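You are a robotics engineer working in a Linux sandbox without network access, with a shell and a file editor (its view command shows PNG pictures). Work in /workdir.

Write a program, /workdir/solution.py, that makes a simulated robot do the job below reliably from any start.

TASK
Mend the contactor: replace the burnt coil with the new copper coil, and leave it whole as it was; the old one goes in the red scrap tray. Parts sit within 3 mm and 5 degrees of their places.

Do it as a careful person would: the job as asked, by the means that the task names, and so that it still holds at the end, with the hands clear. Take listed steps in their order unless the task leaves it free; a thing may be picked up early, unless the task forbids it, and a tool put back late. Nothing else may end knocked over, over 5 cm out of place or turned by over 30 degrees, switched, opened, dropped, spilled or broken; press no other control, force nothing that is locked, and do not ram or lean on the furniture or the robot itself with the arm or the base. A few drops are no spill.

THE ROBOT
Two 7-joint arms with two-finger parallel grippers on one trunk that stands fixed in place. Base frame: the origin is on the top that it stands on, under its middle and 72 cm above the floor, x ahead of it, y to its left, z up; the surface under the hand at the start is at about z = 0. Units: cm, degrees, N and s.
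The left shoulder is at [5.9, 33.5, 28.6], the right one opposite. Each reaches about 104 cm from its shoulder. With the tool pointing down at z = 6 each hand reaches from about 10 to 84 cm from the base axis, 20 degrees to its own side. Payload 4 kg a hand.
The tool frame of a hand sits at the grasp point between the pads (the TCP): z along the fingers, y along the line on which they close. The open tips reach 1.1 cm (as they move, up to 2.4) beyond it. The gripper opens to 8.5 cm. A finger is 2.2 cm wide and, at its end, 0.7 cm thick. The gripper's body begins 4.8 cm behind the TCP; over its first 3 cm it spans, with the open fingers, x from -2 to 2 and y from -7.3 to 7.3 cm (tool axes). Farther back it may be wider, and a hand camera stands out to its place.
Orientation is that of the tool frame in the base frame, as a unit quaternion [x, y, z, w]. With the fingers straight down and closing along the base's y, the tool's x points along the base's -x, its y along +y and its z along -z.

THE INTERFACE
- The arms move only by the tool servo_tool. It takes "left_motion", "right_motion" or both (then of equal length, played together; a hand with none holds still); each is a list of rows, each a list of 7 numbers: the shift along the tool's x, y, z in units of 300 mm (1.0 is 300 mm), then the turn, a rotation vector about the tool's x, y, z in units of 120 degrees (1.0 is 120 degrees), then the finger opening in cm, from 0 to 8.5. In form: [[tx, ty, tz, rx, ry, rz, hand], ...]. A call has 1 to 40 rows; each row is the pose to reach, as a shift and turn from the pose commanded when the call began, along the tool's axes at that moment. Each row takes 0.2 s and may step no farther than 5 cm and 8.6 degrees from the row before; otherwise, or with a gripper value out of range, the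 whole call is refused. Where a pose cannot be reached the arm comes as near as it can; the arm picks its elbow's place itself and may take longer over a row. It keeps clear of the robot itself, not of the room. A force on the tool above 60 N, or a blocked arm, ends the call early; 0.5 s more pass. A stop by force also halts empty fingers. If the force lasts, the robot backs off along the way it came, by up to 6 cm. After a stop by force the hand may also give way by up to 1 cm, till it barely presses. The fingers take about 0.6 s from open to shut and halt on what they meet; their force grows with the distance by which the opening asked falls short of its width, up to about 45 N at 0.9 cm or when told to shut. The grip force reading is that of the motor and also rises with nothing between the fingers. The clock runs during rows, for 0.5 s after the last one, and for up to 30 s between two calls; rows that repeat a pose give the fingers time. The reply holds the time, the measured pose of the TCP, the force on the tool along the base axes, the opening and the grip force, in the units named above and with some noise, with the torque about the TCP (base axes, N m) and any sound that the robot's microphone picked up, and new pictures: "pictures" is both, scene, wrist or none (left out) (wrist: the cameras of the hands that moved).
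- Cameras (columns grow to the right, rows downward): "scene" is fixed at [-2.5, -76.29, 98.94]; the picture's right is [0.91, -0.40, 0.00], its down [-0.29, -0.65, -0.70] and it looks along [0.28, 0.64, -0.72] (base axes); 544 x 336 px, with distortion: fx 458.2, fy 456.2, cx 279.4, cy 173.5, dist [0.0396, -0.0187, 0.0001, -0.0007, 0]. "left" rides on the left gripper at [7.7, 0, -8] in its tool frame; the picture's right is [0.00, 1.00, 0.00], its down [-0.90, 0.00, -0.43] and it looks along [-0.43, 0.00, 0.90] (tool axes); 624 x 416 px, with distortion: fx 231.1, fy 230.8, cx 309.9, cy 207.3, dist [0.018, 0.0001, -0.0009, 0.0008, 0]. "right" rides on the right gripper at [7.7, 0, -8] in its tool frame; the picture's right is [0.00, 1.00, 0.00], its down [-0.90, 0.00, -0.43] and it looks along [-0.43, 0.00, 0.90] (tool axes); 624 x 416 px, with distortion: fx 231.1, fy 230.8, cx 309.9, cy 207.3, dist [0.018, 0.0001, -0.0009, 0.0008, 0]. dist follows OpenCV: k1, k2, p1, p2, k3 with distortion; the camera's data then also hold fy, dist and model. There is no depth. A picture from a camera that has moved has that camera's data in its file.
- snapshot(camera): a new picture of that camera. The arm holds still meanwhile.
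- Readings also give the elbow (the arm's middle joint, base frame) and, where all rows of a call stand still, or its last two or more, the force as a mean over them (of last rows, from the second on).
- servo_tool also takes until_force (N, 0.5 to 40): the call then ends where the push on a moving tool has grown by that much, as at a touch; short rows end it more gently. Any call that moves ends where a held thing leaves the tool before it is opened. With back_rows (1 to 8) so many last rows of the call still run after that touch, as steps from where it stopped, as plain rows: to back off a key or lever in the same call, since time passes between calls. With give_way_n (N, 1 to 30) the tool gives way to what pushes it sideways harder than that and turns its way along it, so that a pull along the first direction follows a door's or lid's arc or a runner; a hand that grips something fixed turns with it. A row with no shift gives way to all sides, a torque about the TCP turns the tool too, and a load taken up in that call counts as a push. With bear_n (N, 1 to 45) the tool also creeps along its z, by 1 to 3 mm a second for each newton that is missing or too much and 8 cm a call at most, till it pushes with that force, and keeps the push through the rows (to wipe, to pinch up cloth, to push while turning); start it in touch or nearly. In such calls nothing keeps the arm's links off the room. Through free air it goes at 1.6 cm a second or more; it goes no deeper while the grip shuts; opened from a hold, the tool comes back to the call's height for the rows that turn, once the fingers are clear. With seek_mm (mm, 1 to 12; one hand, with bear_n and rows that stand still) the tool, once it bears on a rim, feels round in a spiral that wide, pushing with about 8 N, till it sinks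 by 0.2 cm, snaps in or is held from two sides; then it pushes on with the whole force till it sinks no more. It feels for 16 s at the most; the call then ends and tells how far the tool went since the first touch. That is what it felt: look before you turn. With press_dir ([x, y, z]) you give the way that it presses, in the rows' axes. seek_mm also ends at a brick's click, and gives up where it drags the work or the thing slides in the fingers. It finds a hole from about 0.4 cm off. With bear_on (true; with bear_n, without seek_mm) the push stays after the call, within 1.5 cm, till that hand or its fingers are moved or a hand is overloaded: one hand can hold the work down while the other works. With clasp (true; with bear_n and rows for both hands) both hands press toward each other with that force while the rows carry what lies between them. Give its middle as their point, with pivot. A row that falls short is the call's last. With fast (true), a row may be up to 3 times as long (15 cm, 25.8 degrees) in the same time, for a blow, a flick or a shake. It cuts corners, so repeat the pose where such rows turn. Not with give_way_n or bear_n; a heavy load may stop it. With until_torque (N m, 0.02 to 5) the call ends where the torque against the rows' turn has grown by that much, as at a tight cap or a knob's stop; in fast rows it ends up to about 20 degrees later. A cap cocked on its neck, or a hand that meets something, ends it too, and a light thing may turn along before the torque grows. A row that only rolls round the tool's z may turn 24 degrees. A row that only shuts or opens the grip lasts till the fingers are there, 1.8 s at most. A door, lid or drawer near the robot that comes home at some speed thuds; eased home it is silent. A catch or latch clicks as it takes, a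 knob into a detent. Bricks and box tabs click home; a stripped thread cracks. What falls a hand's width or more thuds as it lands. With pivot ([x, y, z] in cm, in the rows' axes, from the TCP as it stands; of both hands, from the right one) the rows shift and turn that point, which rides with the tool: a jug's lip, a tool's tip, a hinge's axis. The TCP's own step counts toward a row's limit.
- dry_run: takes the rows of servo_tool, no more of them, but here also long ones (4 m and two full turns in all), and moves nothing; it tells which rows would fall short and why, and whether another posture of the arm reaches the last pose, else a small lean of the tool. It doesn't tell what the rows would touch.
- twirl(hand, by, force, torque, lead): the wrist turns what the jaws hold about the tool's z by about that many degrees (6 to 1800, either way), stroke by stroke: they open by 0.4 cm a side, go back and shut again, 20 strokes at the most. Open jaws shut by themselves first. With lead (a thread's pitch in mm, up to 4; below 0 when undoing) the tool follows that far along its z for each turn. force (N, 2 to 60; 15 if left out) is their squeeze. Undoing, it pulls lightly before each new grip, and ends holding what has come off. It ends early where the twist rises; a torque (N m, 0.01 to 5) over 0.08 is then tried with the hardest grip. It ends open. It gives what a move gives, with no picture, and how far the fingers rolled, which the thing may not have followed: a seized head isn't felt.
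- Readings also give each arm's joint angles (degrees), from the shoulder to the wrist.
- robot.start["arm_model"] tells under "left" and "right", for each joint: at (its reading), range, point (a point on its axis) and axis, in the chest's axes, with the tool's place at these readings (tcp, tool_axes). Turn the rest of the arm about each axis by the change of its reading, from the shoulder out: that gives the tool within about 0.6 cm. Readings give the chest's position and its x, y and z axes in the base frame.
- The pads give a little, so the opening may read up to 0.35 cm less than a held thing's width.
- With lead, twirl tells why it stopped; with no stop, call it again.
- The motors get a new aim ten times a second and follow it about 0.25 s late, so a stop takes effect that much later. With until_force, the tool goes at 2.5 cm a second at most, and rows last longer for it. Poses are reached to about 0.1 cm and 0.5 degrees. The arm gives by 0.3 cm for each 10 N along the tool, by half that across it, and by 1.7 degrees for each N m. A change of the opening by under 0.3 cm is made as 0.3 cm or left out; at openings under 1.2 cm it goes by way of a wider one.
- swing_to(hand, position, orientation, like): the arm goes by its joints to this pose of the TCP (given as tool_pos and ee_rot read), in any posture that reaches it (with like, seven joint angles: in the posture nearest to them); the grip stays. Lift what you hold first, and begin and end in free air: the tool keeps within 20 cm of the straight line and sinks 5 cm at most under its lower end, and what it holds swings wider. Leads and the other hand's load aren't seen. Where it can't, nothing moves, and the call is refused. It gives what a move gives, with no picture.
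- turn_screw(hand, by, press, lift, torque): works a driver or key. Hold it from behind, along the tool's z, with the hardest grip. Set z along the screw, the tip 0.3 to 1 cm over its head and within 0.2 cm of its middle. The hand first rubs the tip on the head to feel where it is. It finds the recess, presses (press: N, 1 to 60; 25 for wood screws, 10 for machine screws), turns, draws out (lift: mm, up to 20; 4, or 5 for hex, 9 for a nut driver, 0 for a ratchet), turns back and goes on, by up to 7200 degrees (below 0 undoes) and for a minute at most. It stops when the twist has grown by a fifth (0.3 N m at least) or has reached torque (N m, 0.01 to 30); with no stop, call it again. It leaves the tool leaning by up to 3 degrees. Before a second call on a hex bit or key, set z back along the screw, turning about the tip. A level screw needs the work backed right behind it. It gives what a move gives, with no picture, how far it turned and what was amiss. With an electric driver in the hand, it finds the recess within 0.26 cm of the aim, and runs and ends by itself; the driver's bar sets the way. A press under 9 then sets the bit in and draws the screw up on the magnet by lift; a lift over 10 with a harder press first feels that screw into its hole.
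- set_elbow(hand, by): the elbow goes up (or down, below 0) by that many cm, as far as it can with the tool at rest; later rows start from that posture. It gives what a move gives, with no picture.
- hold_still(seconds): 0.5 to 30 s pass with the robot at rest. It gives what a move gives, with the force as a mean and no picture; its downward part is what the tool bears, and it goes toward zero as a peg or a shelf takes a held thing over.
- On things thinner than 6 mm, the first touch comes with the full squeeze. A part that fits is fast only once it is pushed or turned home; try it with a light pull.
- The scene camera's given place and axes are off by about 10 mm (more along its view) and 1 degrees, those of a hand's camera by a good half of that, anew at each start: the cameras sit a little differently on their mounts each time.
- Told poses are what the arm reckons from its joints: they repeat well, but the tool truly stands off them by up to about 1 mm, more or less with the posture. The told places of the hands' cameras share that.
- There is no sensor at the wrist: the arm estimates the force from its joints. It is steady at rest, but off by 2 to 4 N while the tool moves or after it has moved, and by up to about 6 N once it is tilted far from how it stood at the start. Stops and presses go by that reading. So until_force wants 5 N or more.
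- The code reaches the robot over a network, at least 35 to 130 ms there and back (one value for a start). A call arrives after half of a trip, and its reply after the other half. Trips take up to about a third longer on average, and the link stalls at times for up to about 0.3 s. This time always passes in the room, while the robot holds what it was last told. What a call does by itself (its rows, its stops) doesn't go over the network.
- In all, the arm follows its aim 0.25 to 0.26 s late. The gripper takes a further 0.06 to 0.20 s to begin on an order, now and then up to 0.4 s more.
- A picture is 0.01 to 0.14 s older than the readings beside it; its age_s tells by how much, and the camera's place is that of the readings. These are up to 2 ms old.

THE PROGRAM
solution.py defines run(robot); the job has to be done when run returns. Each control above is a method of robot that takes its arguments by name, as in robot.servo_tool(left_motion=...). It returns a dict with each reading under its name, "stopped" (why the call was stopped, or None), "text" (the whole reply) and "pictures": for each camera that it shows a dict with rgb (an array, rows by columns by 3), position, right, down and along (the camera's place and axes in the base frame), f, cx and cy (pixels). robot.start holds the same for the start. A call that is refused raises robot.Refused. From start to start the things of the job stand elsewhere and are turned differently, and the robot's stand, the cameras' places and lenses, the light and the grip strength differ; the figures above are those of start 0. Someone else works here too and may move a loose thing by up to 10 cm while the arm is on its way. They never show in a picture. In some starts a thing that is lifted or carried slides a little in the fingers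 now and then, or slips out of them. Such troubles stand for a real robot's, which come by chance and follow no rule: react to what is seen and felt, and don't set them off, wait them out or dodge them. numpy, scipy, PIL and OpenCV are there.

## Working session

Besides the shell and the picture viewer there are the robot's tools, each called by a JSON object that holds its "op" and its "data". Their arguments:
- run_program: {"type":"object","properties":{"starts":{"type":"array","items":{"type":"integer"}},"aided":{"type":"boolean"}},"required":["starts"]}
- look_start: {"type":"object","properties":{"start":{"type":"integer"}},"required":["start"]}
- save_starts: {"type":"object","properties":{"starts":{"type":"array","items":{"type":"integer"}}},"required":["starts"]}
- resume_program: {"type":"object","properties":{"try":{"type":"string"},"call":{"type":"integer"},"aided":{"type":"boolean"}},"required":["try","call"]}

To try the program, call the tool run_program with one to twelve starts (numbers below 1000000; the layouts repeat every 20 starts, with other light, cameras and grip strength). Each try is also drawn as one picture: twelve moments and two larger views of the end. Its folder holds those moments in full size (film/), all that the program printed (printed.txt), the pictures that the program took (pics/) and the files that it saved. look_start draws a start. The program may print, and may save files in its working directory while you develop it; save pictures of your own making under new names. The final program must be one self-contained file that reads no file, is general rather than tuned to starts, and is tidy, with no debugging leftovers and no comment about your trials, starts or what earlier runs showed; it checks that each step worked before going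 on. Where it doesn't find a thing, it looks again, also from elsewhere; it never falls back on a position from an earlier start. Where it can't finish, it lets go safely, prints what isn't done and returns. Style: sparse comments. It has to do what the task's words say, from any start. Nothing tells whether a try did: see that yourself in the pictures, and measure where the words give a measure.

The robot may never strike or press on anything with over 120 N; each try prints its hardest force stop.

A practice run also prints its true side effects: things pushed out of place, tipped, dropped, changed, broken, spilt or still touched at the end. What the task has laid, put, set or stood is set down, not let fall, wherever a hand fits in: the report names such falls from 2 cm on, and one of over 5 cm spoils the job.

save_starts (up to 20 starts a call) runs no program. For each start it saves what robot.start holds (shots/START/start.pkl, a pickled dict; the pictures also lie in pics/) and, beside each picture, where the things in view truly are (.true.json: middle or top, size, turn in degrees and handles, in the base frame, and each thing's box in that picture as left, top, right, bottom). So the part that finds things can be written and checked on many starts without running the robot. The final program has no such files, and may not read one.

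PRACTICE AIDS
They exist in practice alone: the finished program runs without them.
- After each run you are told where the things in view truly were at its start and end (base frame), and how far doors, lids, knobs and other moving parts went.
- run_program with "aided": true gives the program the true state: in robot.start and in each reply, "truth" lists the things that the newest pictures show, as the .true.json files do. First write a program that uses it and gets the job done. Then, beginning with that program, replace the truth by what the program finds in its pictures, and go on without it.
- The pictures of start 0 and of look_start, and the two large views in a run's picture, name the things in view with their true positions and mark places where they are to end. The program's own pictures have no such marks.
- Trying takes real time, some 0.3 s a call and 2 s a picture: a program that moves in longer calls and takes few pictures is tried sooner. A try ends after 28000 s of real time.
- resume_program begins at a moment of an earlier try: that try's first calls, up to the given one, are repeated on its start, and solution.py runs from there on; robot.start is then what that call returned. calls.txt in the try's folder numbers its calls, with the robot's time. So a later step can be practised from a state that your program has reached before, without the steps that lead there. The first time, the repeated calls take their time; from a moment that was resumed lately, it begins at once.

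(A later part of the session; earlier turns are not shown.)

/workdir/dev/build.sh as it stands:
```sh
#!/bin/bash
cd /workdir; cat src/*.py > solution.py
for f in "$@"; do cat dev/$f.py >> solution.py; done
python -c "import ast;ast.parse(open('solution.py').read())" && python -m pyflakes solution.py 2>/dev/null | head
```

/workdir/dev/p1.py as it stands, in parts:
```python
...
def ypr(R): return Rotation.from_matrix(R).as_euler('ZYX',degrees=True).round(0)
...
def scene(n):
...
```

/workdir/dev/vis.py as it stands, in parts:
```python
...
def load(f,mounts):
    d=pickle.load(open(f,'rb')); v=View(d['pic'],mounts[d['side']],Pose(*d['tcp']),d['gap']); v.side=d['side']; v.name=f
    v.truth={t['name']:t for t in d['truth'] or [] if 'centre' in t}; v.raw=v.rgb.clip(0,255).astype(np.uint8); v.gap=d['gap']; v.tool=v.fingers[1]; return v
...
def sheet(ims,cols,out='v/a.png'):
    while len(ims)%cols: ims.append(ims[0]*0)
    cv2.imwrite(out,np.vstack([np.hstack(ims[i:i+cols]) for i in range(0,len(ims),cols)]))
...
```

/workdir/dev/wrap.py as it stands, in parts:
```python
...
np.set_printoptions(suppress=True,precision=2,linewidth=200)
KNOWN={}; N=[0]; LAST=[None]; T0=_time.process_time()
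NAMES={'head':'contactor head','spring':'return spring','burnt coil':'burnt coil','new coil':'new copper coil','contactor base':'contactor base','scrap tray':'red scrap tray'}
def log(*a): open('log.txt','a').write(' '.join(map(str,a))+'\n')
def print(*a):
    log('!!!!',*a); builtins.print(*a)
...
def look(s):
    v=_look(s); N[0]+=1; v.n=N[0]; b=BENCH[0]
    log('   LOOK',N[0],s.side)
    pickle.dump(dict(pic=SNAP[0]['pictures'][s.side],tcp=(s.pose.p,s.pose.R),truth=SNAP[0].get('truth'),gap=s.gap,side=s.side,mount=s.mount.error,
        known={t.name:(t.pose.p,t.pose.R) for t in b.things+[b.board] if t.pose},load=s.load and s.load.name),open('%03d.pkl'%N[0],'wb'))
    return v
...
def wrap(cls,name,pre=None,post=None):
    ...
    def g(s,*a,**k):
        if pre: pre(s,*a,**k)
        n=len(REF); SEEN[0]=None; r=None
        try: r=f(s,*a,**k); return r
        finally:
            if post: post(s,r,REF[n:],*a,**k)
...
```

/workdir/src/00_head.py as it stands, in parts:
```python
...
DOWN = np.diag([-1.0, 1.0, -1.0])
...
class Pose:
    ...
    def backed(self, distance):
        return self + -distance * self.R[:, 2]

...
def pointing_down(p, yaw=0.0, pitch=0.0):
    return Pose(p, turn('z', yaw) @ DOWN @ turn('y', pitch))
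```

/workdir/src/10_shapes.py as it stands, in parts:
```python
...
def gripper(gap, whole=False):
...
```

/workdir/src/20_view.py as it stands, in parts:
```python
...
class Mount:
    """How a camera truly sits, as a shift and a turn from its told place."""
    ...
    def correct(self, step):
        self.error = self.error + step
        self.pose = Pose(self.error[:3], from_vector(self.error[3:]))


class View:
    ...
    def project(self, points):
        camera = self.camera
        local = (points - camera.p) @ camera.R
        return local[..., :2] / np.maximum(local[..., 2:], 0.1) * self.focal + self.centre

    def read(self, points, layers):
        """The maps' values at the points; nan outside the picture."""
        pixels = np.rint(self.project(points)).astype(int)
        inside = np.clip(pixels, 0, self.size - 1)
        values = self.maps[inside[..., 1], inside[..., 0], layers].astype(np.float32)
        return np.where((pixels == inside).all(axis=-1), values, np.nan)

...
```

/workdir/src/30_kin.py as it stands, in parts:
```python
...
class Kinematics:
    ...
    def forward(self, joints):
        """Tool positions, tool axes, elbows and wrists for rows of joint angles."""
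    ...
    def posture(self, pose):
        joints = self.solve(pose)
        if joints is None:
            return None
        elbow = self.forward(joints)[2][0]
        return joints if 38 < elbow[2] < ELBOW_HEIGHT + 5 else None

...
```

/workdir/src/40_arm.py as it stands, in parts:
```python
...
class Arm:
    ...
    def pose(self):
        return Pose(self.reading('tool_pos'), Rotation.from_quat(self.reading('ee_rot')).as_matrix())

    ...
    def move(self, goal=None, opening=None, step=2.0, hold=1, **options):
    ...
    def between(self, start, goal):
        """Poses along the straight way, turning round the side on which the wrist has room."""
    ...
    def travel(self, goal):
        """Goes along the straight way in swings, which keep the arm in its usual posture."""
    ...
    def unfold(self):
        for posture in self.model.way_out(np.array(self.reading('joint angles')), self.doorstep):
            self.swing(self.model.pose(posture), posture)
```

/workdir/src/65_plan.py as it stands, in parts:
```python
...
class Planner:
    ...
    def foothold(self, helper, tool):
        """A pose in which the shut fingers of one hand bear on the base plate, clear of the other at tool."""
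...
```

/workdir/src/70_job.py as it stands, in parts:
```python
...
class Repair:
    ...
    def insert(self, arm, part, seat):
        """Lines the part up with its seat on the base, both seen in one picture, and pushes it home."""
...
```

{"op": "run_program", "data": {"starts": [60], "aided": true}}

```text
start 60: the program ran to its end; ended at 9471 s after 3764 calls; force stops 0; side effects: none; picture: runs/012_start60/film.png
truly, at the start (base frame, cm): new copper coil middle [34.7, 23.2, 2.5], turned 24.0 degrees; contactor head middle [35.3, 0.0, 8.0], turned -90.0 degrees; red scrap tray top [37.8, -25.0, 1.3], turned -90.0 degrees; contactor leaflet middle [62.1, -0.6, 13.3], turned -87.0 degrees; red scrap tray middle [37.8, -25.0, 2.0], turned -90.0 degrees; contactor base middle [35.3, 0.0, 3.3], turned -90.0 degrees; repair kit board middle [35.8, 0.0, 0.5], turned -90.0 degrees
truly, at the end (base frame, cm): new copper coil middle [34.7, 23.2, 2.5], turned 24.0 degrees; return spring middle [35.9, -12.0, 1.9], turned -90.0 degrees; contactor head middle [34.7, 13.6, 4.3], turned -90.0 degrees; burnt coil middle [35.3, 0.0, 5.0], turned -90.0 degrees; red scrap tray top [37.8, -25.0, 1.3], turned -90.0 degrees; red scrap tray middle [37.8, -25.0, 2.0], turned -90.0 degrees
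Setback: the new coil is not to be found.
Setback: the new coil is not to be found.
Setback: the new coil is not to be found.
Setback: no hand can get at the new coil.
Setback: the new coil is not to be found.
Setback: the new coil is not to be found.
Setback: the new coil is not to be found.
Setback: the new coil is not to be found.
Setback: the new coil is not to be found.
Setback: the new coil is not to be found.
Setback: the new coil is not to be found.
Setback: the new coil is not to be found.
Setback: the new coil is not to be found.
Setback: the new coil is not to be found.
Setback: the new coil is not to be found.
```

```bash
cd /workdir && grep -v '^t=' runs/012_start60/log.txt | cut -c1-200 | head -70; ls runs/012_start60 | wc -l; du -sh runs/012_start60; df -h . | tail -1
```

```text
      TRUTH new copper coil [34.7, 23.2, 2.5] 24.0 0
      TRUTH contactor head [35.3, 0.0, 8.0] -90.0 0
      TRUTH red scrap tray [37.8, -25.0, 2.0] -90.0 0
      TRUTH contactor base [35.3, 0.0, 3.3] -90.0 0
snapkeys ['stopped', 'text', 'taken', 'truth', 'pictures'] taken
   LOOK 1 right
   LOOK 2 right
   LOOK 3 right
   LOOK 4 right
   LOOK 5 right
   mount right [-0.97 -0.02 -0.27] [-0.38  0.39 -0.45] [35.31  0.04  0.9 ]
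   LOOK 6 left
   LOOK 7 left
   LOOK 8 left
   LOOK 9 left
   mount left [ 0.48 -0.1   1.03] [-0.32  0.75 -0.52] [35.26  0.06  0.9 ]
== FIND scrap tray
   LOOK 10 left
   identify scrap tray [ 36.22 -22.26   1.9 ] e0.82 c0.99 L572 [ 37.76 -24.98   0.9 ] [ 0.5 -0.  -0. ]
   found scrap tray [ 37.76 -24.98   0.9 ] ypr [ 0.5 -0.  -0. ] d [-0.04  0.02 -1.1 ]
== FIND new coil
   LOOK 11 left
   LOOK 12 left
   LOOK 13 right
   identify new coil [50.62 -5.46  1.6 ] e0.28 c0.83 L1083 [50.22 -5.06  2.51] [ -0.1 -16.3 179.2]
   LOOK 14 right
   LOOK 15 right
   LOOK 16 right
   identify new coil [33.02  0.14 11.14] e0.33 c0.94 L1150 [33.74  0.63  9.61] [  1.4 -34.9  -2.1]
   LOOK 17 right
   LOOK 18 right
   LOOK 19 left
   identify new coil [50.62 -3.06  1.6 ] e0.25 c0.83 L1127 [50.03 -1.65  3.11] [-179.3   16.3  161.2]
   LOOK 20 left
   LOOK 21 left
   LOOK 22 left
   LOOK 23 right
   identify new coil [ 49.82 -12.66   1.6 ] e0.29 c0.74 L1093 [ 51.13 -11.43   1.1 ] [-176.3   43.2 -175.3]
   LOOK 24 right
   LOOK 25 right
   LOOK 26 left
   identify new coil [50.62 -6.26  1.6 ] e0.20 c0.87 L1842 [50.87 -4.95  1.13] [ -2.8 -31.3  15. ]
   LOOK 27 left
   LOOK 28 left
   LOOK 29 left
   LOOK 30 right
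   identify new coil [49.82 -9.46  1.6 ] e0.29 c0.73 L1075 [50.97 -8.07 -0.11] [  0.2 -16.7 178.2]
   LOOK 31 right
   LOOK 32 right
   LOOK 33 right
   LOOK 34 left
   identify new coil [50.62  3.34  1.6 ] e0.26 c0.90 L1142 [52.55  3.83  2.99] [ 91.   -0.1 138.7]
   LOOK 35 left
   LOOK 36 left
   LOOK 37 left
   LOOK 38 left
   LOOK 39 right
   identify new coil [50.62 -0.66  1.6 ] e0.24 c0.85 L1100 [51.21 -1.88  0.44] [  0.5 -29.8 178.7]
   LOOK 40 right
   LOOK 41 right
   LOOK 42 right
   LOOK 43 right
   LOOK 44 right
   LOOK 45 left
   identify new coil [50.62 13.74  1.6 ] e0.24 c0.86 L1105 [51.23 12.55  0.75] [   0.5  -36.5 -179.6]
   LOOK 46 left
   LOOK 47 left
   LOOK 48 left
   LOOK 49 left
   LOOK 50 left
639
681M	runs/012_start60
/dev/vda        252G  3.4G   78G   5% /
```

```bash
cd /workdir && grep -n '^==\|!!!!\|found' runs/012_start60/log.txt | cut -c1-150 | head -40; n=$(grep -n 'TAKE head' runs/012_start60/log.txt | head -1 | cut -d: -f1); sed -n "$n,+125p" runs/012_start60/log.txt | cut -c1-210
```

```text
45:== FIND scrap tray
53:   found scrap tray [ 37.76 -24.98   0.9 ] ypr [ 0.5 -0.  -0. ] d [-0.04  0.02 -1.1 ]
54:== FIND new coil
307:   found new coil lost
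308:!!!! Setback: the new coil is not to be found.
310:== REVIEW
311:== FIND new coil
563:   found new coil lost
564:!!!! Setback: the new coil is not to be found.
566:== REVIEW
567:== FIND new coil
768:   found new coil lost
769:!!!! Setback: the new coil is not to be found.
771:== REVIEW
772:== FIND new coil
968:   found new coil [37.25  0.93  4.14] ypr [89.7  0.   0. ] d [  2.55 -22.27   1.64]
991:== TAKE head aside
1004:== PULL head
1025:== PUT head aside
1053:== TAKE spring aside
1067:== PUT spring aside
1092:== TAKE new coil aside
1093:!!!! Setback: no hand can get at the new coil.
1095:== REVIEW
1122:== FIND new coil
1377:   found new coil lost
1378:!!!! Setback: the new coil is not to be found.
1380:== REVIEW
1381:== FIND new coil
1648:   found new coil lost
1649:!!!! Setback: the new coil is not to be found.
1651:== REVIEW
1652:== FIND new coil
1904:   found new coil lost
1905:!!!! Setback: the new coil is not to be found.
1907:== REVIEW
1908:== FIND new coil
2171:   found new coil lost
2172:!!!! Setback: the new coil is not to be found.
2174:== REVIEW
== TAKE head aside
   hold left 5.6 True 7.3999999999999995 [0.5 0.1 0.1]
t=2341 cpu=901 l swing  p [35.33  0.05 15.74] ypr [0.7 0.1 0. ] err [ 0.02 -0.   -0.04] F [0.0, 0.1, -1.4] gap 8.51 elb 51.29 
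t=2342 cpu=901 l servo  p [35.32  0.04 15.74] ypr [ 0.6  0.1 -0.1] err [ 0.01 -0.01 -0.04] F [-0.3, 0.4, -1.4] gap 7.45 elb 51.29 
   LOOK 167 left
   confirm head True e0.87 c0.95 L870 [35.32  0.05  7.95] ypr [0.5 0.1 0.1] d [ 0.02  0.05 -0.05]
t=2344 cpu=901 l servo  p [35.32  0.04 15.74] ypr [ 0.6  0.1 -0.1] err [-0.02  0.   -0.04] F [-0.3, 0.4, -1.4] gap 7.45 elb 51.29 
t=2347 cpu=901 l servo {'until_force': 10} p [35.34  0.06  9.27] ypr [ 0.7  0.1 -0.1] err [ 0.01  0.01 -0.01] F [-2.1, -0.5, -1.2] gap 7.45 elb 48.0 
   LOOK 168 left
   confirm head True e0.55 c0.76 L1361 [35.33  0.06  7.95] ypr [0.6 0.1 0.1] d [ 0.03  0.06 -0.05]
t=2349 cpu=901 l servo  p [35.34  0.06  9.27] ypr [ 0.6  0.1 -0.1] err [ 0.01  0.   -0.01] F [-2.2, -0.5, -1.0] gap 7.45 elb 48.0 
t=2351 cpu=901 l servo  p [35.35  0.02  9.28] ypr [ 0.6  0.1 -0.1] err [ 0.02 -0.04  0.  ] F [-1.8, -0.1, -0.3] gap 5.6 elb 48.09 
t=2352 cpu=901 l servo {'until_force': 10} p [35.35  0.03  9.28] ypr [ 0.6  0.1 -0.2] err [ 0.02 -0.03 -1.6 ] F [-2.2, 0.7, -1.5] gap 5.6 elb 48.1 ["stopped in row 3 (left hand): the force on the tool changed b
== PULL head
t=2354 cpu=902 r swing  p [ 24.81 -46.58  22.04] ypr [-20.3  -0.2   0. ] err [-0.01  0.06  0.04] F [0.2, -2.4, 0.8] gap 8.51 elb 49.39 
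t=2356 cpu=902 r swing  p [ 27.96 -37.99  22.02] ypr [0.1 0.1 0.1] err [-0.04  0.01  0.02] F [1.3, -2.5, 1.6] gap 8.51 elb 49.58 
t=2358 cpu=902 r servo  p [ 27.96 -38.    22.02] ypr [0.  0.1 0.2] err [-0.04  0.    0.02] F [1.2, -2.6, 1.5] gap 0.0 elb 49.49 
t=2359 cpu=902 r swing  p [ 31.18 -26.82  18.42] ypr [ 39.3 -15.7  -0.2] err [-0.02  0.02  0.01] F [-0.5, -2.7, 2.9] gap 0.0 elb 49.8 
t=2362 cpu=902 r swing  p [ 33.98 -17.28  15.33] ypr [ 73.  -29.2   0.1] err [ 0.04 -0.01  0.  ] F [1.7, -4.4, 0.1] gap 0.0 elb 49.89 
t=2379 cpu=902 r swing  p [ 35.3  -12.46  13.79] ypr [ 90.3 -36.1  -0.1] err [-0.01  0.03  0.  ] F [1.7, -4.4, 1.4] gap 0.0 elb 51.9 
t=2381 cpu=902 r servo  p [35.29 -6.63  5.68] ypr [ 90.3 -36.2  -0.2] err [-0.02 -0.02 -0.02] F [0.4, -2.6, 1.5] gap 0.0 elb 56.29 
t=2383 cpu=902 r servo {'bear_n': 30, 'bear_on': True} p [35.31 -6.7   5.16] ypr [ 90.6 -36.5  -0.6] err [-0.   -0.09 -0.54] F [-0.7, -8.4, 29.7] gap 0.0 elb 56.1 
t=2386 cpu=902 l servo  p [35.32  0.06 11.14] ypr [ 0.6  0.1 -0.2] err [-0.03  0.03 -0.04] F [-3.4, -1.2, -5.8] gap 5.6 elb 49.2 
      TRUTH contactor head [35.3, 0.0, 8.4] -90.0 0
t=2388 cpu=902 r servo  p [35.33 -6.67  5.17] ypr [ 90.4 -36.2  -0.2] err [ 0.02  0.03 -0.99] F [2.3, -3.7, 5.4] gap 0.0 elb 56.09 
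t=2390 cpu=902 r servo  p [ 35.27 -12.54  13.17] ypr [ 90.3 -36.1  -0.3] err [ 0.01  0.11 -1.03] F [2.1, -0.7, 0.7] gap 0.0 elb 55.4 
t=2391 cpu=902 r swing  p [ 35.28 -12.64  14.21] ypr [ 90.6 -36.5  -0.6] err [0.02 0.01 0.01] F [-0.3, -3.5, 0.9] gap 0.0 elb 51.9 
t=2408 cpu=902 r swing  p [ 33.88 -17.4   15.65] ypr [ 73.4 -29.6  -0.4] err [-0.02  0.   -0.01] F [1.7, -2.6, 1.1] gap 0.0 elb 49.89 
t=2411 cpu=902 r swing  p [ 30.72 -28.54  19.04] ypr [ 33.7 -13.8   0. ] err [-0.   -0.05 -0.03] F [2.1, -1.7, 1.9] gap 0.0 elb 49.51 
t=2413 cpu=902 r swing  p [ 27.99 -38.    21.98] ypr [-0.1 -0.1  0.2] err [-0.01  0.   -0.02] F [1.5, -2.4, 1.0] gap 0.0 elb 49.49 
t=2414 cpu=902 r servo  p [ 27.99 -38.01  22.01] ypr [0.  0.  0.1] err [-0.01 -0.01  0.01] F [1.0, -2.8, 0.7] gap 8.51 elb 49.61 
t=2415 cpu=902 r swing  p [ 27.99 -38.01  22.01] ypr [0.  0.  0.1] err [-0.01 -0.01  0.01] F [1.1, -2.7, 0.8] gap 8.51 elb 49.61 
t=2418 cpu=902 r swing  p [ 23.52 -50.12  21.98] ypr [-28.7   0.1  -0. ] err [-0.03 -0.03 -0.02] F [2.1, -2.8, 1.0] gap 8.51 elb 49.39 
t=2419 cpu=902 r swing  p [ 20.98 -57.04  21.94] ypr [-45.    0.    0.1] err [-0.02 -0.04 -0.06] F [1.9, -2.6, 1.8] gap 8.51 elb 49.6 
== PUT head aside
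t=2421 cpu=903 l servo  p [35.35  0.07 12.69] ypr [ 0.6  0.1 -0.1] err [0.   0.04 0.01] F [-1.5, -0.9, -6.0] gap 5.6 elb 50.11 ['heard: pop']
      TRUTH contactor head [35.3, 0.1, 9.9] -90.0 0
      TRUTH contactor head [35.4, 0.0, 9.9] -90.0 0
   LOOK 169 left
   load head e0.30 c0.68 L1252 slid e0.71 c0.80 L1171 in hand [-0.01  0.02  2.74] [-0.27  0.11 -0.1 ] [35.35  0.08  9.95] ypr [0.7 0.2 0.2] d [-0.05  0.08  0.05]
   confirm contactor base True e0.95 c0.74 L645 [35.32  0.09  0.9 ] ypr [0.5 0.1 0.1] d [ 0.02  0.09 -2.4 ]
t=2423 cpu=904 l servo  p [35.3   0.06 16.03] ypr [ 0.6  0.1 -0.1] err [-0.05  0.03 -0.03] F [-1.0, 0.7, -5.0] gap 5.6 elb 51.49 
      TRUTH contactor head [35.3, 0.0, 13.3] -90.0 0
t=2425 cpu=904 l swing  p [34.67 13.61 16.06] ypr [ 0.1  0.2 -0.3] err [-0.03 -0.02  0.  ] F [-1.7, -0.3, -5.1] gap 5.6 elb 51.1 
      TRUTH contactor head [34.7, 13.6, 13.3] -90.0 0
t=2426 cpu=904 l servo  p [34.68 13.6  10.56] ypr [-0.   0.2 -0.3] err [-0.02 -0.03  0.  ] F [-0.4, 1.3, -4.9] gap 5.6 elb 48.51 
      TRUTH contactor head [34.7, 13.6, 7.8] -90.0 0
      TRUTH return spring [35.3, 0.0, 7.2] -90.0 0
      TRUTH burnt coil [35.3, 0.0, 5.0] -90.0 0
   LOOK 170 left
   load head e0.77 c0.82 L1133 slid e0.77 c0.82 L1133 in hand [-0.    0.06  2.74] [-0.34 -0.03 -0.19] [34.67 13.64  7.82] ypr [ 0.2  0.2 -0. ] d [-0.03  0.04  0.02]
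t=2428 cpu=904 l servo  p [34.69 13.62 10.05] ypr [ 0.1  0.2 -0.2] err [-0.02  0.03 -0.01] F [0.0, 0.5, -4.5] gap 5.6 elb 47.9 
      TRUTH contactor head [34.7, 13.6, 7.3] -90.0 0
t=2430 cpu=904 l servo {'until_force': 8} p [34.68 13.58  7.82] ypr [ 0.1  0.2 -0.2] err [-0.03 -0.01 -0.04] F [-0.3, 0.6, -3.6] gap 5.6 elb 46.7 
      TRUTH contactor head [34.7, 13.6, 5.1] -90.0 0
t=2431 cpu=904 l servo {'until_force': 6} p [34.71 13.63  7.03] ypr [ 0.1  0.1 -0.2] err [-0.    0.04  0.97] F [-1.6, 0.5, -4.4] gap 5.6 elb 46.4 ["stopped in row 6 (left hand): the force on the tool changed by
      TRUTH contactor head [34.7, 13.6, 4.3] -90.0 0
t=2433 cpu=904 l servo  p [34.72 13.62  7.03] ypr [ 0.1  0.1 -0.2] err [ 0.01 -0.01  0.  ] F [-1.5, 0.2, -2.1] gap 7.45 elb 46.4 
t=2436 cpu=904 l servo {'until_force': 15} p [34.66 13.63 13.52] ypr [ 0.1  0.1 -0.2] err [-0.06 -0.03 -0.01] F [1.6, -0.1, -4.1] gap 7.45 elb 50.1 
   LOOK 171 left
   confirm head True e0.90 c0.95 L804 [34.69 13.63  4.3 ] ypr [ 0.2 -0.   0. ] d [-0.01  0.03 -0.  ]
   inspect head e0.93 c0.95 L801 [34.71 13.63  4.24] [ 0.2 -0.   0.2]
== TAKE spring aside
   hold left 2.72 True 4.5200000000000005 [0.5 0.1 0.1]
t=2440 cpu=905 l swing  p [35.35  0.06 15.76] ypr [0.6 0.3 0. ] err [-0.01 -0.01 -0.05] F [0.5, 0.0, -3.4] gap 7.45 elb 51.21 
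t=2441 cpu=905 l servo  p [35.36  0.07 15.76] ypr [0.6 0.3 0. ] err [ 0.    0.   -0.05] F [0.5, -0.1, -3.5] gap 4.56 elb 51.2 
   LOOK 172 left
   confirm spring True e0.86 c0.78 L228 [35.33  0.07  7.16] ypr [-0.   0.1  0.1] d [ 0.03  0.07 -0.04]
t=2445 cpu=906 l servo {'until_force': 10} p [35.35  0.05  9.3 ] ypr [0.6 0.5 0. ] err [ 0.01 -0.02 -0.01] F [-0.6, 0.4, -2.8] gap 4.56 elb 48.0 
   LOOK 173 left
   confirm spring True e0.64 c0.44 L345 [35.36  0.06  7.16] ypr [-0.   0.1  0.1] d [ 0.06  0.06 -0.04]
t=2446 cpu=906 l servo  p [35.36  0.05  9.32] ypr [0.6 0.3 0. ] err [-0.01 -0.01  0.01] F [-0.7, 0.6, -2.9] gap 4.56 elb 48.0 
t=2448 cpu=906 l servo  p [35.36  0.05  9.33] ypr [0.6 0.3 0. ] err [-0.01 -0.01  0.02] F [-0.7, 0.7, -2.6] gap 2.75 elb 48.0 
      TRUTH return spring [35.3, 0.1, 7.2] -90.0 0
t=2450 cpu=906 l servo {'until_force': 10} p [35.38  0.04 10.06] ypr [0.6 0.3 0. ] err [ 0.01 -0.02  0.  ] F [-0.5, 0.6, -4.3] gap 2.75 elb 48.4 
      TRUTH return spring [35.3, 0.0, 7.9] -90.0 0
== PUT spring aside
t=2451 cpu=907 l servo  p [35.36  0.05 11.53] ypr [0.6 0.3 0. ] err [-0.01 -0.01 -0.03] F [-0.9, 0.8, -3.6] gap 2.75 elb 49.31 
      TRUTH return spring [35.3, 0.0, 9.4] -90.0 0
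      TRUTH return spring [35.3, 0.1, 9.4] -90.0 0
   LOOK 174 left
   load spring e0.70 c0.43 L346 slid e0.63 c0.53 L307 in hand [-0.01  0.07  2.13] [ 0.13  0.07 -0.  ] [35.36  0.12  9.4 ] ypr [-0.   0.4 -0.1] d [0.06 0.02 0.  ]
   confirm contactor base True e0.90 c0.76 L982 [35.32  0.09  0.9 ] ypr [0.5 0.1 0.1] d [ 0.02  0.09 -2.4 ]
t=2454 cpu=907 l swing  p [ 35.85 -12.01  10.5 ] ypr [ 0.6 -0.2 -0. ] err [-0.04 -0.07 -0.01] F [-0.7, 1.0, -4.2] gap 2.75 elb 50.79 
      TRUTH return spring [35.8, -12.0, 8.4] -90.0 0
t=2455 cpu=907 l servo  p [ 35.88 -11.93   7.49] ypr [ 0.6 -0.1 -0. ] err [-0.01  0.01 -0.02] F [-1.4, -0.4, -1.7] gap 2.75 elb 49.4 
      TRUTH return spring [35.9, -11.9, 5.4] -90.0 0
   LOOK 175 left
   load spring e0.78 c0.38 L347 slid e0.78 c0.38 L346 in hand [0.05 0.07 2.1 ] [0.27 0.23 0.  ] [ 35.84 -11.87   5.39] ypr [-0.   0.1 -0.3] d [-0.06  0.03 -0.01]
t=2457 cpu=908 l servo  p [ 35.87 -11.98   7.01] ypr [ 0.6 -0.5  0.3] err [-0.08 -0.04  0.03] F [-0.9, -0.8, -1.3] gap 2.75 elb 49.22 
      TRUTH return spring [35.9, -12.0, 4.9] -90.0 1
t=2458 cpu=908 l servo {'until_force': 8} p [ 35.89 -11.93   4.78] ypr [ 0.6 -0.5  0.3] err [-0.06  0.01 -0.  ] F [-0.6, -0.8, -2.8] gap 2.75 elb 48.2 
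      TRUTH return spring [35.9, -11.9, 2.6] -90.0 1
t=2460 cpu=908 l servo {'until_force': 6} p [ 35.95 -11.94   3.99] ypr [ 0.6 -0.5  0.3] err [ 0.   -0.    1.01] F [-1.4, 0.5, -2.8] gap 2.75 elb 47.8 ["stopped in row 6 (left hand): the force on the tool change
      TRUTH return spring [35.9, -11.9, 1.9] -90.0 0
t=2462 cpu=908 l servo  p [ 35.96 -11.95   3.98] ypr [ 0.6 -0.5  0.3] err [ 0.01 -0.01 -0.01] F [-1.2, 0.5, -2.9] gap 4.48 elb 47.8 
      TRUTH return spring [35.9, -12.0, 1.9] -90.0 0
t=2465 cpu=908 l servo {'until_force': 15} p [ 35.94 -11.98  10.58] ypr [ 0.6 -0.5  0.3] err [ 0.04 -0.    0.09] F [-1.7, 0.0, -2.8] gap 4.48 elb 51.2 
   LOOK 176 left
   confirm spring True e0.86 c0.73 L227 [ 35.93 -11.91   1.9 ] ypr [-0. -0.  0.] d [0.03 0.09 0.  ]
   inspect spring e0.84 c0.75 L228 [ 35.92 -11.9    1.92] [ 0.1 -0.3  0.6]
== TAKE new coil aside
!!!! Setback: no hand can get at the new coil.
t=2468 cpu=909 l hold_  p [ 35.93 -11.97  10.55] ypr [ 0.6 -0.3  0.3] err  F [-1.8, 0.1, -2.9] gap 4.48 elb 51.2 
== REVIEW
t=2470 cpu=909 l swing  p [35.33  0.06 11.9 ] ypr [ 0.2  0.2 -0.2] err [ 0.01 -0.03 -0.  ] F [-0.8, -0.1, -2.7] gap 4.48 elb 51.11 
   LOOK 177 left
   confirm contactor base True e0.90 c0.77 L991 [35.32  0.08  0.9 ] ypr [0.5 0.1 0.1] d [ 0.02  0.08 -2.4 ]
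t=2473 cpu=909 l swing  p [ 36.95 -15.88  11.81] ypr [ 0.1 -0.2  0.1] err [ 0.   -0.03 -0.09] F [-0.6, 1.2, -1.8] gap 4.48 elb 49.91 
t=2474 cpu=909 l swing  p [ 37.39 -20.44  11.85] ypr [ 0.1 -0.   0.2] err [-0.02 -0.04 -0.05] F [-1.6, 0.2, -3.0] gap 4.48 elb 50.09 
t=2476 cpu=909 l swing  p [ 37.63 -22.7   11.93] ypr [ 0.1 -0.   0.1] err [-0.01 -0.02  0.03] F [-0.7, -0.2, -3.0] gap 4.48 elb 50.49 
t=2477 cpu=909 l swing  p [ 37.86 -24.96  11.82] ypr [ 0.1 -0.   0.2] err [-0.01 -0.01 -0.08] F [-0.3, 0.1, -2.7] gap 4.48 elb 49.3 
   LOOK 178 left
   confirm scrap tray True e0.79 c0.98 L518 [ 37.88 -24.92   0.9 ] ypr [ 0.7 -0.  -0. ] d [ 0.08  0.08 -1.1 ]
t=2479 cpu=910 l swing  p [ 37.65 -22.59  12.18] ypr [ 0.1 -0.1 -0. ] err [-0.03 -0.05  0.07] F [0.1, -0.6, -2.8] gap 4.48 elb 50.51 
t=2480 cpu=910 l swing  p [ 37.42 -20.13  12.28] ypr [ 0.1 -0.   0.1] err [-0.06  0.   -0.05] F [-2.8, 0.2, -2.9] gap 4.48 elb 50.41 
t=2481 cpu=910 l swing  p [ 37.1  -15.26  12.79] ypr [ 0.  -0.1  0. ] err [0.02 0.05 0.04] F [-1.0, 0.9, -1.9] gap 4.48 elb 50.69 
t=2483 cpu=910 l swing  p [36.23 -5.61 13.6 ] ypr [-0.   0.1 -0.1] err [-0.05  0.05 -0.  ] F [-1.6, -1.3, -1.2] gap 4.48 elb 51.1 
t=2485 cpu=910 l swing  p [34.71 13.66 15.29] ypr [-0.1  0.1 -0. ] err [ 0.02  0.03 -0.01] F [-0.1, -0.4, -3.3] gap 4.48 elb 51.09 
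   LOOK 179 left
   confirm head True e0.86 c0.95 L729 [34.68 13.64  4.3 ] ypr [ 0.2 -0.   0. ] d [-0.02  0.04 -0.  ]
t=2488 cpu=910 l swing  p [35.8  -9.57 13.06] ypr [0.  0.1 0.2] err [-0.01  0.02 -0.06] F [-0.5, -0.2, -1.8] gap 4.48 elb 50.79 
t=2489 cpu=910 l swing  p [ 35.93 -11.91  12.86] ypr [0.  0.1 0.1] err [ 0.   -0.   -0.04] F [-1.3, 1.0, -2.5] gap 4.48 elb 50.0 
   LOOK 180 left
   confirm spring True e0.80 c0.77 L203 [ 35.92 -11.88   1.9 ] ypr [-0. -0.  0.] d [0.02 0.12 0.  ]
t=2492 cpu=911 l swing  p [35.38  0.06 15.99] ypr [-0.1  0.2 -0.1] err [ 0.05 -0.01  0.01] F [-2.5, -1.6, -2.8] gap 4.48 elb 51.29 
```

```bash
cd /workdir && cp -r runs/012_start60/{00[1-9],010,16[6-9],17[0-9]}.pkl /tmp/ 2>/dev/null; mkdir -p dev/keep012 && cp runs/012_start60/{00[1-9],01[0-3],16[6-9],17[0-9]}.pkl dev/keep012/; cat > dev/p2.py <<'E'
import sys; sys.path.insert(0,'dev')
from p1 import *
J=scene(0); b=J.bench
print(b.arms[0].model.limits)
for arm in b.arms:
    tool=b.head.pose@[g for g in b.head.grips if g.square][0].tool
    f=J.planner.foothold(arm,tool)
    for P in arm.between(arm.doorstep,f.backed(10))+[f.backed(5),f]:
        q=arm.model.posture(P); print(arm.side,P.p,ypr(P.R@DOWN),q, None if q is None else arm.model.forward(q)[2][0])
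E
python dev/p2.py
```

```text
[[-172. -123. -172.    5. -172. -114. -172.]
 [ 172.  123.  172.  142.  172.  114.  172.]]
right [ 28. -38.  22.] [0. 0. 0.] [ -69.    60.6 -124.2  127.5   46.4   95.1  110.2] [ 17.7 -67.5  49.7]
right [ 28.5 -36.4  21.5] [ 6. -2.  0.] [ -66.    60.6 -124.9  129.5   47.8   93.3  111.1] [ 19.4 -66.9  49.7]
right [ 28.9 -34.8  21. ] [11. -4.  0.] [ -63.2   60.6 -125.4  131.4   49.5   91.4  112.4] [ 21.  -66.2  49.7]
right [ 29.4 -33.2  20.5] [17. -7.  0.] [ -60.8   60.6 -125.6  133.2   51.3   89.2  114.1] [ 22.5 -65.5  49.7]
right [ 29.8 -31.6  19.9] [22. -9.  0.] [ -58.7   60.6 -125.4  134.8   53.3   86.7  116.3] [ 23.6 -64.9  49.7]
right [ 30.3 -30.   19.4] [ 28. -11.   0.] [ -57.    60.6 -124.8  136.3   55.5   83.8  119.1] [ 24.6 -64.3  49.7]
right [ 30.7 -28.5  18.9] [ 34. -13.   0.] [ -55.7   60.6 -123.7  137.5   57.8   80.5  122.5] [ 25.3 -63.9  49.7]
right [ 31.2 -26.9  18.4] [ 39. -16.   0.] [ -54.8   60.6 -122.1  138.6   60.3   76.8  126.4] [ 25.8 -63.6  49.7]
right [ 31.6 -25.3  17.9] [ 45. -18.   0.] [ -54.2   60.6 -119.9  139.5   62.8   72.6  130.9] [ 26.1 -63.4  49.7]
right [ 32.1 -23.7  17.4] [ 51. -20.   0.] [ -53.8   60.6 -117.2  140.    65.3   68.   136. ] [ 26.3 -63.2  49.7]
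right [ 32.6 -22.1  16.9] [ 56. -22.   0.] [ -53.6   60.6 -113.9  140.2   67.6   63.   141.7] [ 26.5 -63.1  49.8]
right [ 33.  -20.5  16.4] [ 62. -25.   0.] [ -53.2   60.6 -110.   140.    69.4   57.7  148.1] [ 26.7 -62.9  49.8]
right [ 33.5 -18.9  15.8] [ 67. -27.   0.] [ -52.6   60.6 -105.7  139.3   70.5   52.3  155.2] [ 27.  -62.7  49.8]
right [ 33.9 -17.3  15.3] [ 73. -29.   0.] [ -51.6   60.5 -101.   138.1   70.5   46.9  163.3] [ 27.6 -62.3  49.8]
right [ 34.4 -15.7  14.8] [ 79. -31.   0.] None None
right [ 34.8 -14.1  14.3] [ 84. -34.   0.] None None
right [ 35.3 -12.5  13.8] [ 90. -36.   0.] [ -45.8   60.4  -86.   131.    58.4   33.1 -163.1] [ 30.5 -59.8  49.9]
right [35.3 -9.6  9.7] [ 90. -36.   0.] None None
right [35.3 -6.7  5.7] [ 90. -36.   0.] [-25.8  60.2 -62.8 132.3  96.9  15.8 160.9] [ 38.3 -49.5  50. ]
left [28. 38. 22.] [0. 0. 0.] [ -68.8   60.7 -124.2  127.5   46.4   95.2  110. ] [17.7 67.5 49.6]
left [28.5 36.4 21.5] [-6. -2. -0.] [ -65.8   60.7 -125.   129.5   47.9   93.4  110.9] [19.5 66.9 49.6]
left [28.9 34.8 21. ] [-11.  -4.   0.] [ -63.    60.7 -125.5  131.4   49.5   91.5  112.2] [21.1 66.2 49.6]
left [29.4 33.2 20.5] [-17.  -7.  -0.] [ -60.6   60.7 -125.6  133.1   51.3   89.3  113.9] [22.5 65.5 49.6]
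left [29.8 31.6 19.9] [-22.  -9.  -0.] [ -58.5   60.7 -125.4  134.8   53.3   86.8  116.2] [23.7 64.9 49.6]
left [30.3 30.  19.4] [-28. -11.  -0.] [ -56.8   60.7 -124.8  136.2   55.5   84.   118.9] [24.7 64.3 49.6]
left [30.7 28.5 18.9] [-34. -13.  -0.] [ -55.5   60.7 -123.7  137.5   57.9   80.7  122.3] [25.4 63.9 49.6]
left [31.2 26.9 18.4] [-39. -16.  -0.] [ -54.6   60.7 -122.1  138.6   60.4   77.   126.2] [25.9 63.6 49.6]
left [31.6 25.3 17.9] [-45. -18.  -0.] [ -54.    60.7 -120.   139.4   62.9   72.8  130.8] [26.2 63.4 49.6]
left [32.1 23.7 17.4] [-51. -20.  -0.] [ -53.6   60.7 -117.2  140.    65.4   68.1  135.9] [26.4 63.2 49.7]
left [32.6 22.1 16.9] [-56. -22.  -0.] [ -53.4   60.7 -113.9  140.2   67.6   63.1  141.6] [26.6 63.1 49.7]
left [33.  20.5 16.4] [-62. -25.  -0.] [ -53.    60.7 -110.   139.9   69.5   57.8  148. ] [26.8 62.9 49.7]
left [33.5 18.9 15.8] [-67. -27.  -0.] [ -52.4   60.6 -105.7  139.2   70.6   52.4  155.1] [27.1 62.7 49.7]
left [33.9 17.3 15.3] [-73. -29.  -0.] [ -51.5   60.6 -101.   138.    70.5   47.   163.2] [27.6 62.3 49.8]
left [34.4 15.7 14.8] [-79. -31.  -0.] None None
left [34.8 14.1 14.3] [-84. -34.  -0.] None None
left [35.3 12.5 13.8] [-90. -36.  -0.] [ -45.7   60.5  -86.   131.    58.5   33.2 -163.1] [30.5 59.8 49.9]
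left [35.3  9.6  9.7] [-90. -36.  -0.] None None
left [35.3  6.7  5.7] [-90. -36.  -0.] [-25.7  60.2 -62.8 132.3  96.7  15.8 161.1] [38.2 49.6 50. ]
```

View /workdir/runs/012_start60/film.png

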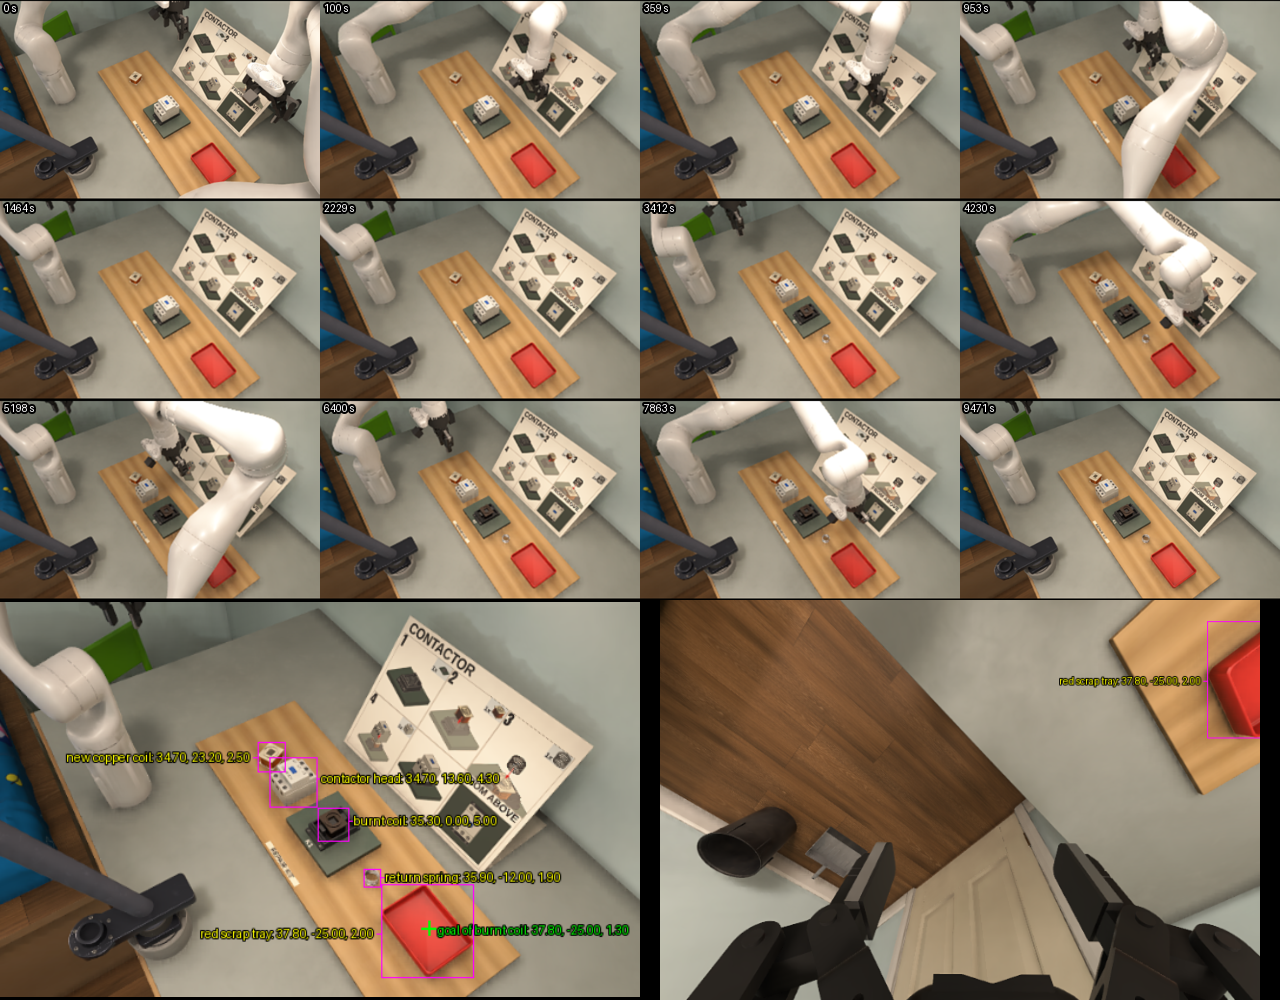

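```bash
cd /workdir && rm -f runs/012_start60/*.pkl && rm -rf runs/012_start60/pics && cat > dev/x1.py <<'E'

def _run(robot):
    J=Repair(robot); b=J.bench; R,L=b.arms
    for a in b.arms: a.unfold()
    L.travel(pointing_down([36,16,15]))
    R.travel(pointing_down([36,-12,25],-90,65))
    for yaw,gap in ((0,5.6),(0,0),(90,0),(180,0)):
        L.travel(pointing_down([36,16,15],yaw)); L.move(opening=gap,hold=3)
        R.look(); pickle.dump((L.pose.p,L.pose.R,L.gap),open('L%d.pk'%N[0],'wb'))
E
python - <<'E'
s=open('/workdir/dev/wrap.py').read()
s=s.replace("    log('   LOOK',N[0],s.side)\n","    log('   LOOK',N[0],s.side)\n    if N[0]>MAXLOOK: raise SystemExit('too many looks')\n").replace("KNOWN={};","MAXLOOK=110; KNOWN={};")
open('/workdir/dev/wrap.py','w').write(s)
E
dev/build.sh wrap x1
```

```text
(no output)
```

{"op": "run_program", "data": {"starts": [60], "aided": true}}

```text
start 60: the program ran to its end; ended at 42 s after 21 calls; force stops 0; side effects: none; picture: runs/013_start60/film.png
truly, at the start (base frame, cm): new copper coil middle [34.7, 23.2, 2.5], turned 24.0 degrees; contactor head middle [35.3, 0.0, 8.0], turned -90.0 degrees; red scrap tray top [37.8, -25.0, 1.3], turned -90.0 degrees; contactor leaflet middle [62.1, -0.6, 13.3], turned -87.0 degrees; red scrap tray middle [37.8, -25.0, 2.0], turned -90.0 degrees; contactor base middle [35.3, 0.0, 3.3], turned -90.0 degrees; repair kit board middle [35.8, 0.0, 0.5], turned -90.0 degrees
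truly, at the end (base frame, cm): new copper coil middle [34.7, 23.2, 2.5], turned 24.0 degrees; contactor head middle [35.3, 0.0, 8.0], turned -90.0 degrees; red scrap tray top [37.8, -25.0, 1.3], turned -90.0 degrees; contactor base middle [35.3, 0.0, 3.3], turned -90.0 degrees; repair kit board middle [35.8, 0.0, 0.5], turned -90.0 degrees; red scrap tray middle [37.8, -25.0, 2.0], turned -90.0 degrees; contactor leaflet middle [62.1, -0.6, 13.3], turned -87.0 degrees
```

```bash
cd /workdir && cat > dev/o1.py <<'E'
exec(open('dev/vis.py').read())
M={'right':Mount()}; M['right'].correct(np.r_[-0.97,-0.02,-0.27,np.radians([-0.38,0.39,-0.45])])
ims=[]
for k in range(1,5):
    v=load('runs/013_start60/%03d.pkl'%k,M); p,R,gap=pickle.load(open('runs/013_start60/L%d.pk'%k,'rb')); T=Pose(p,R)
    x0,y0,w,h,s=200,150,230,266,2.4
    im=cv2.resize(np.ascontiguousarray(v.raw[y0:y0+h,x0:x0+w,::-1]),None,fx=s,fy=s,interpolation=cv2.INTER_CUBIC)
    im=(255*(im/255.)**.6).astype(np.uint8)
    for lo,hi in gripper(gap,True).boxes:
        cs=np.array(list(itertools.product(*zip(lo,hi)))); px=(v.project(T(cs))-[x0,y0])*s
        for i,j in itertools.combinations(range(8),2):
            if bin(i^j).count('1')==1: cv2.line(im,tuple(map(int,px[i])),tuple(map(int,px[j])),(255,255,0),1)
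    ims.append(im[::-1,::-1])
sheet(ims,2)
E
python dev/o1.py
```

```text
(no output)
```

View /workdir/v/a.png

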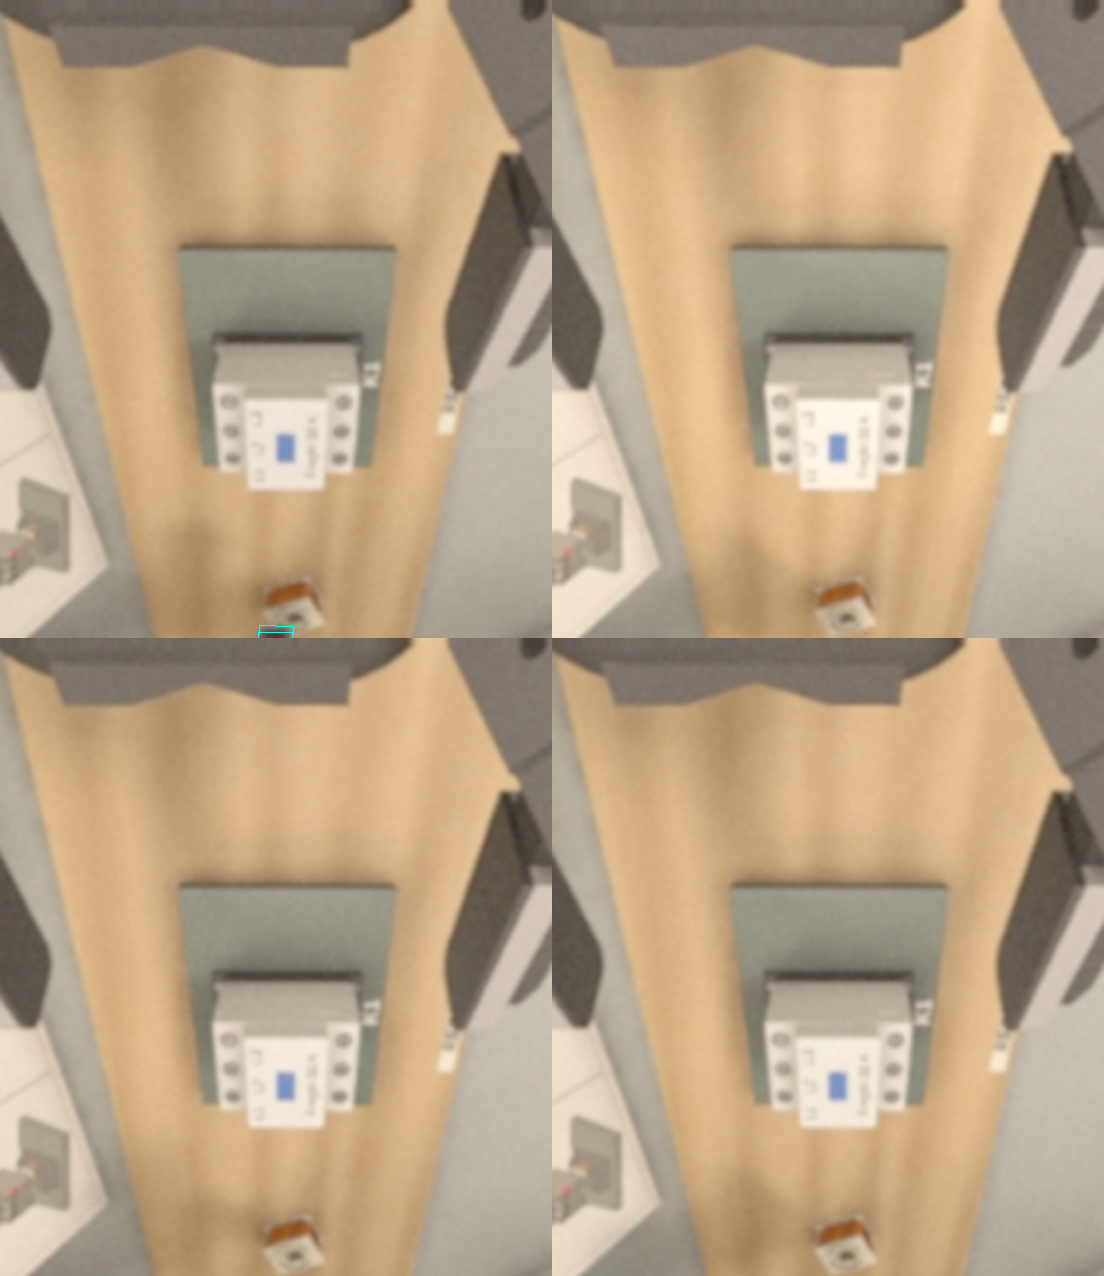

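```bash
cd /workdir && sed -i 's/x0,y0,w,h,s=200,150,230,266,2.4/x0,y0,w,h,s=200,0,240,200,2.6/; s/ims.append(im\[::-1,::-1\])/ims.append(im)/' dev/o1.py && python dev/o1.py
```

```text
(no output)
```

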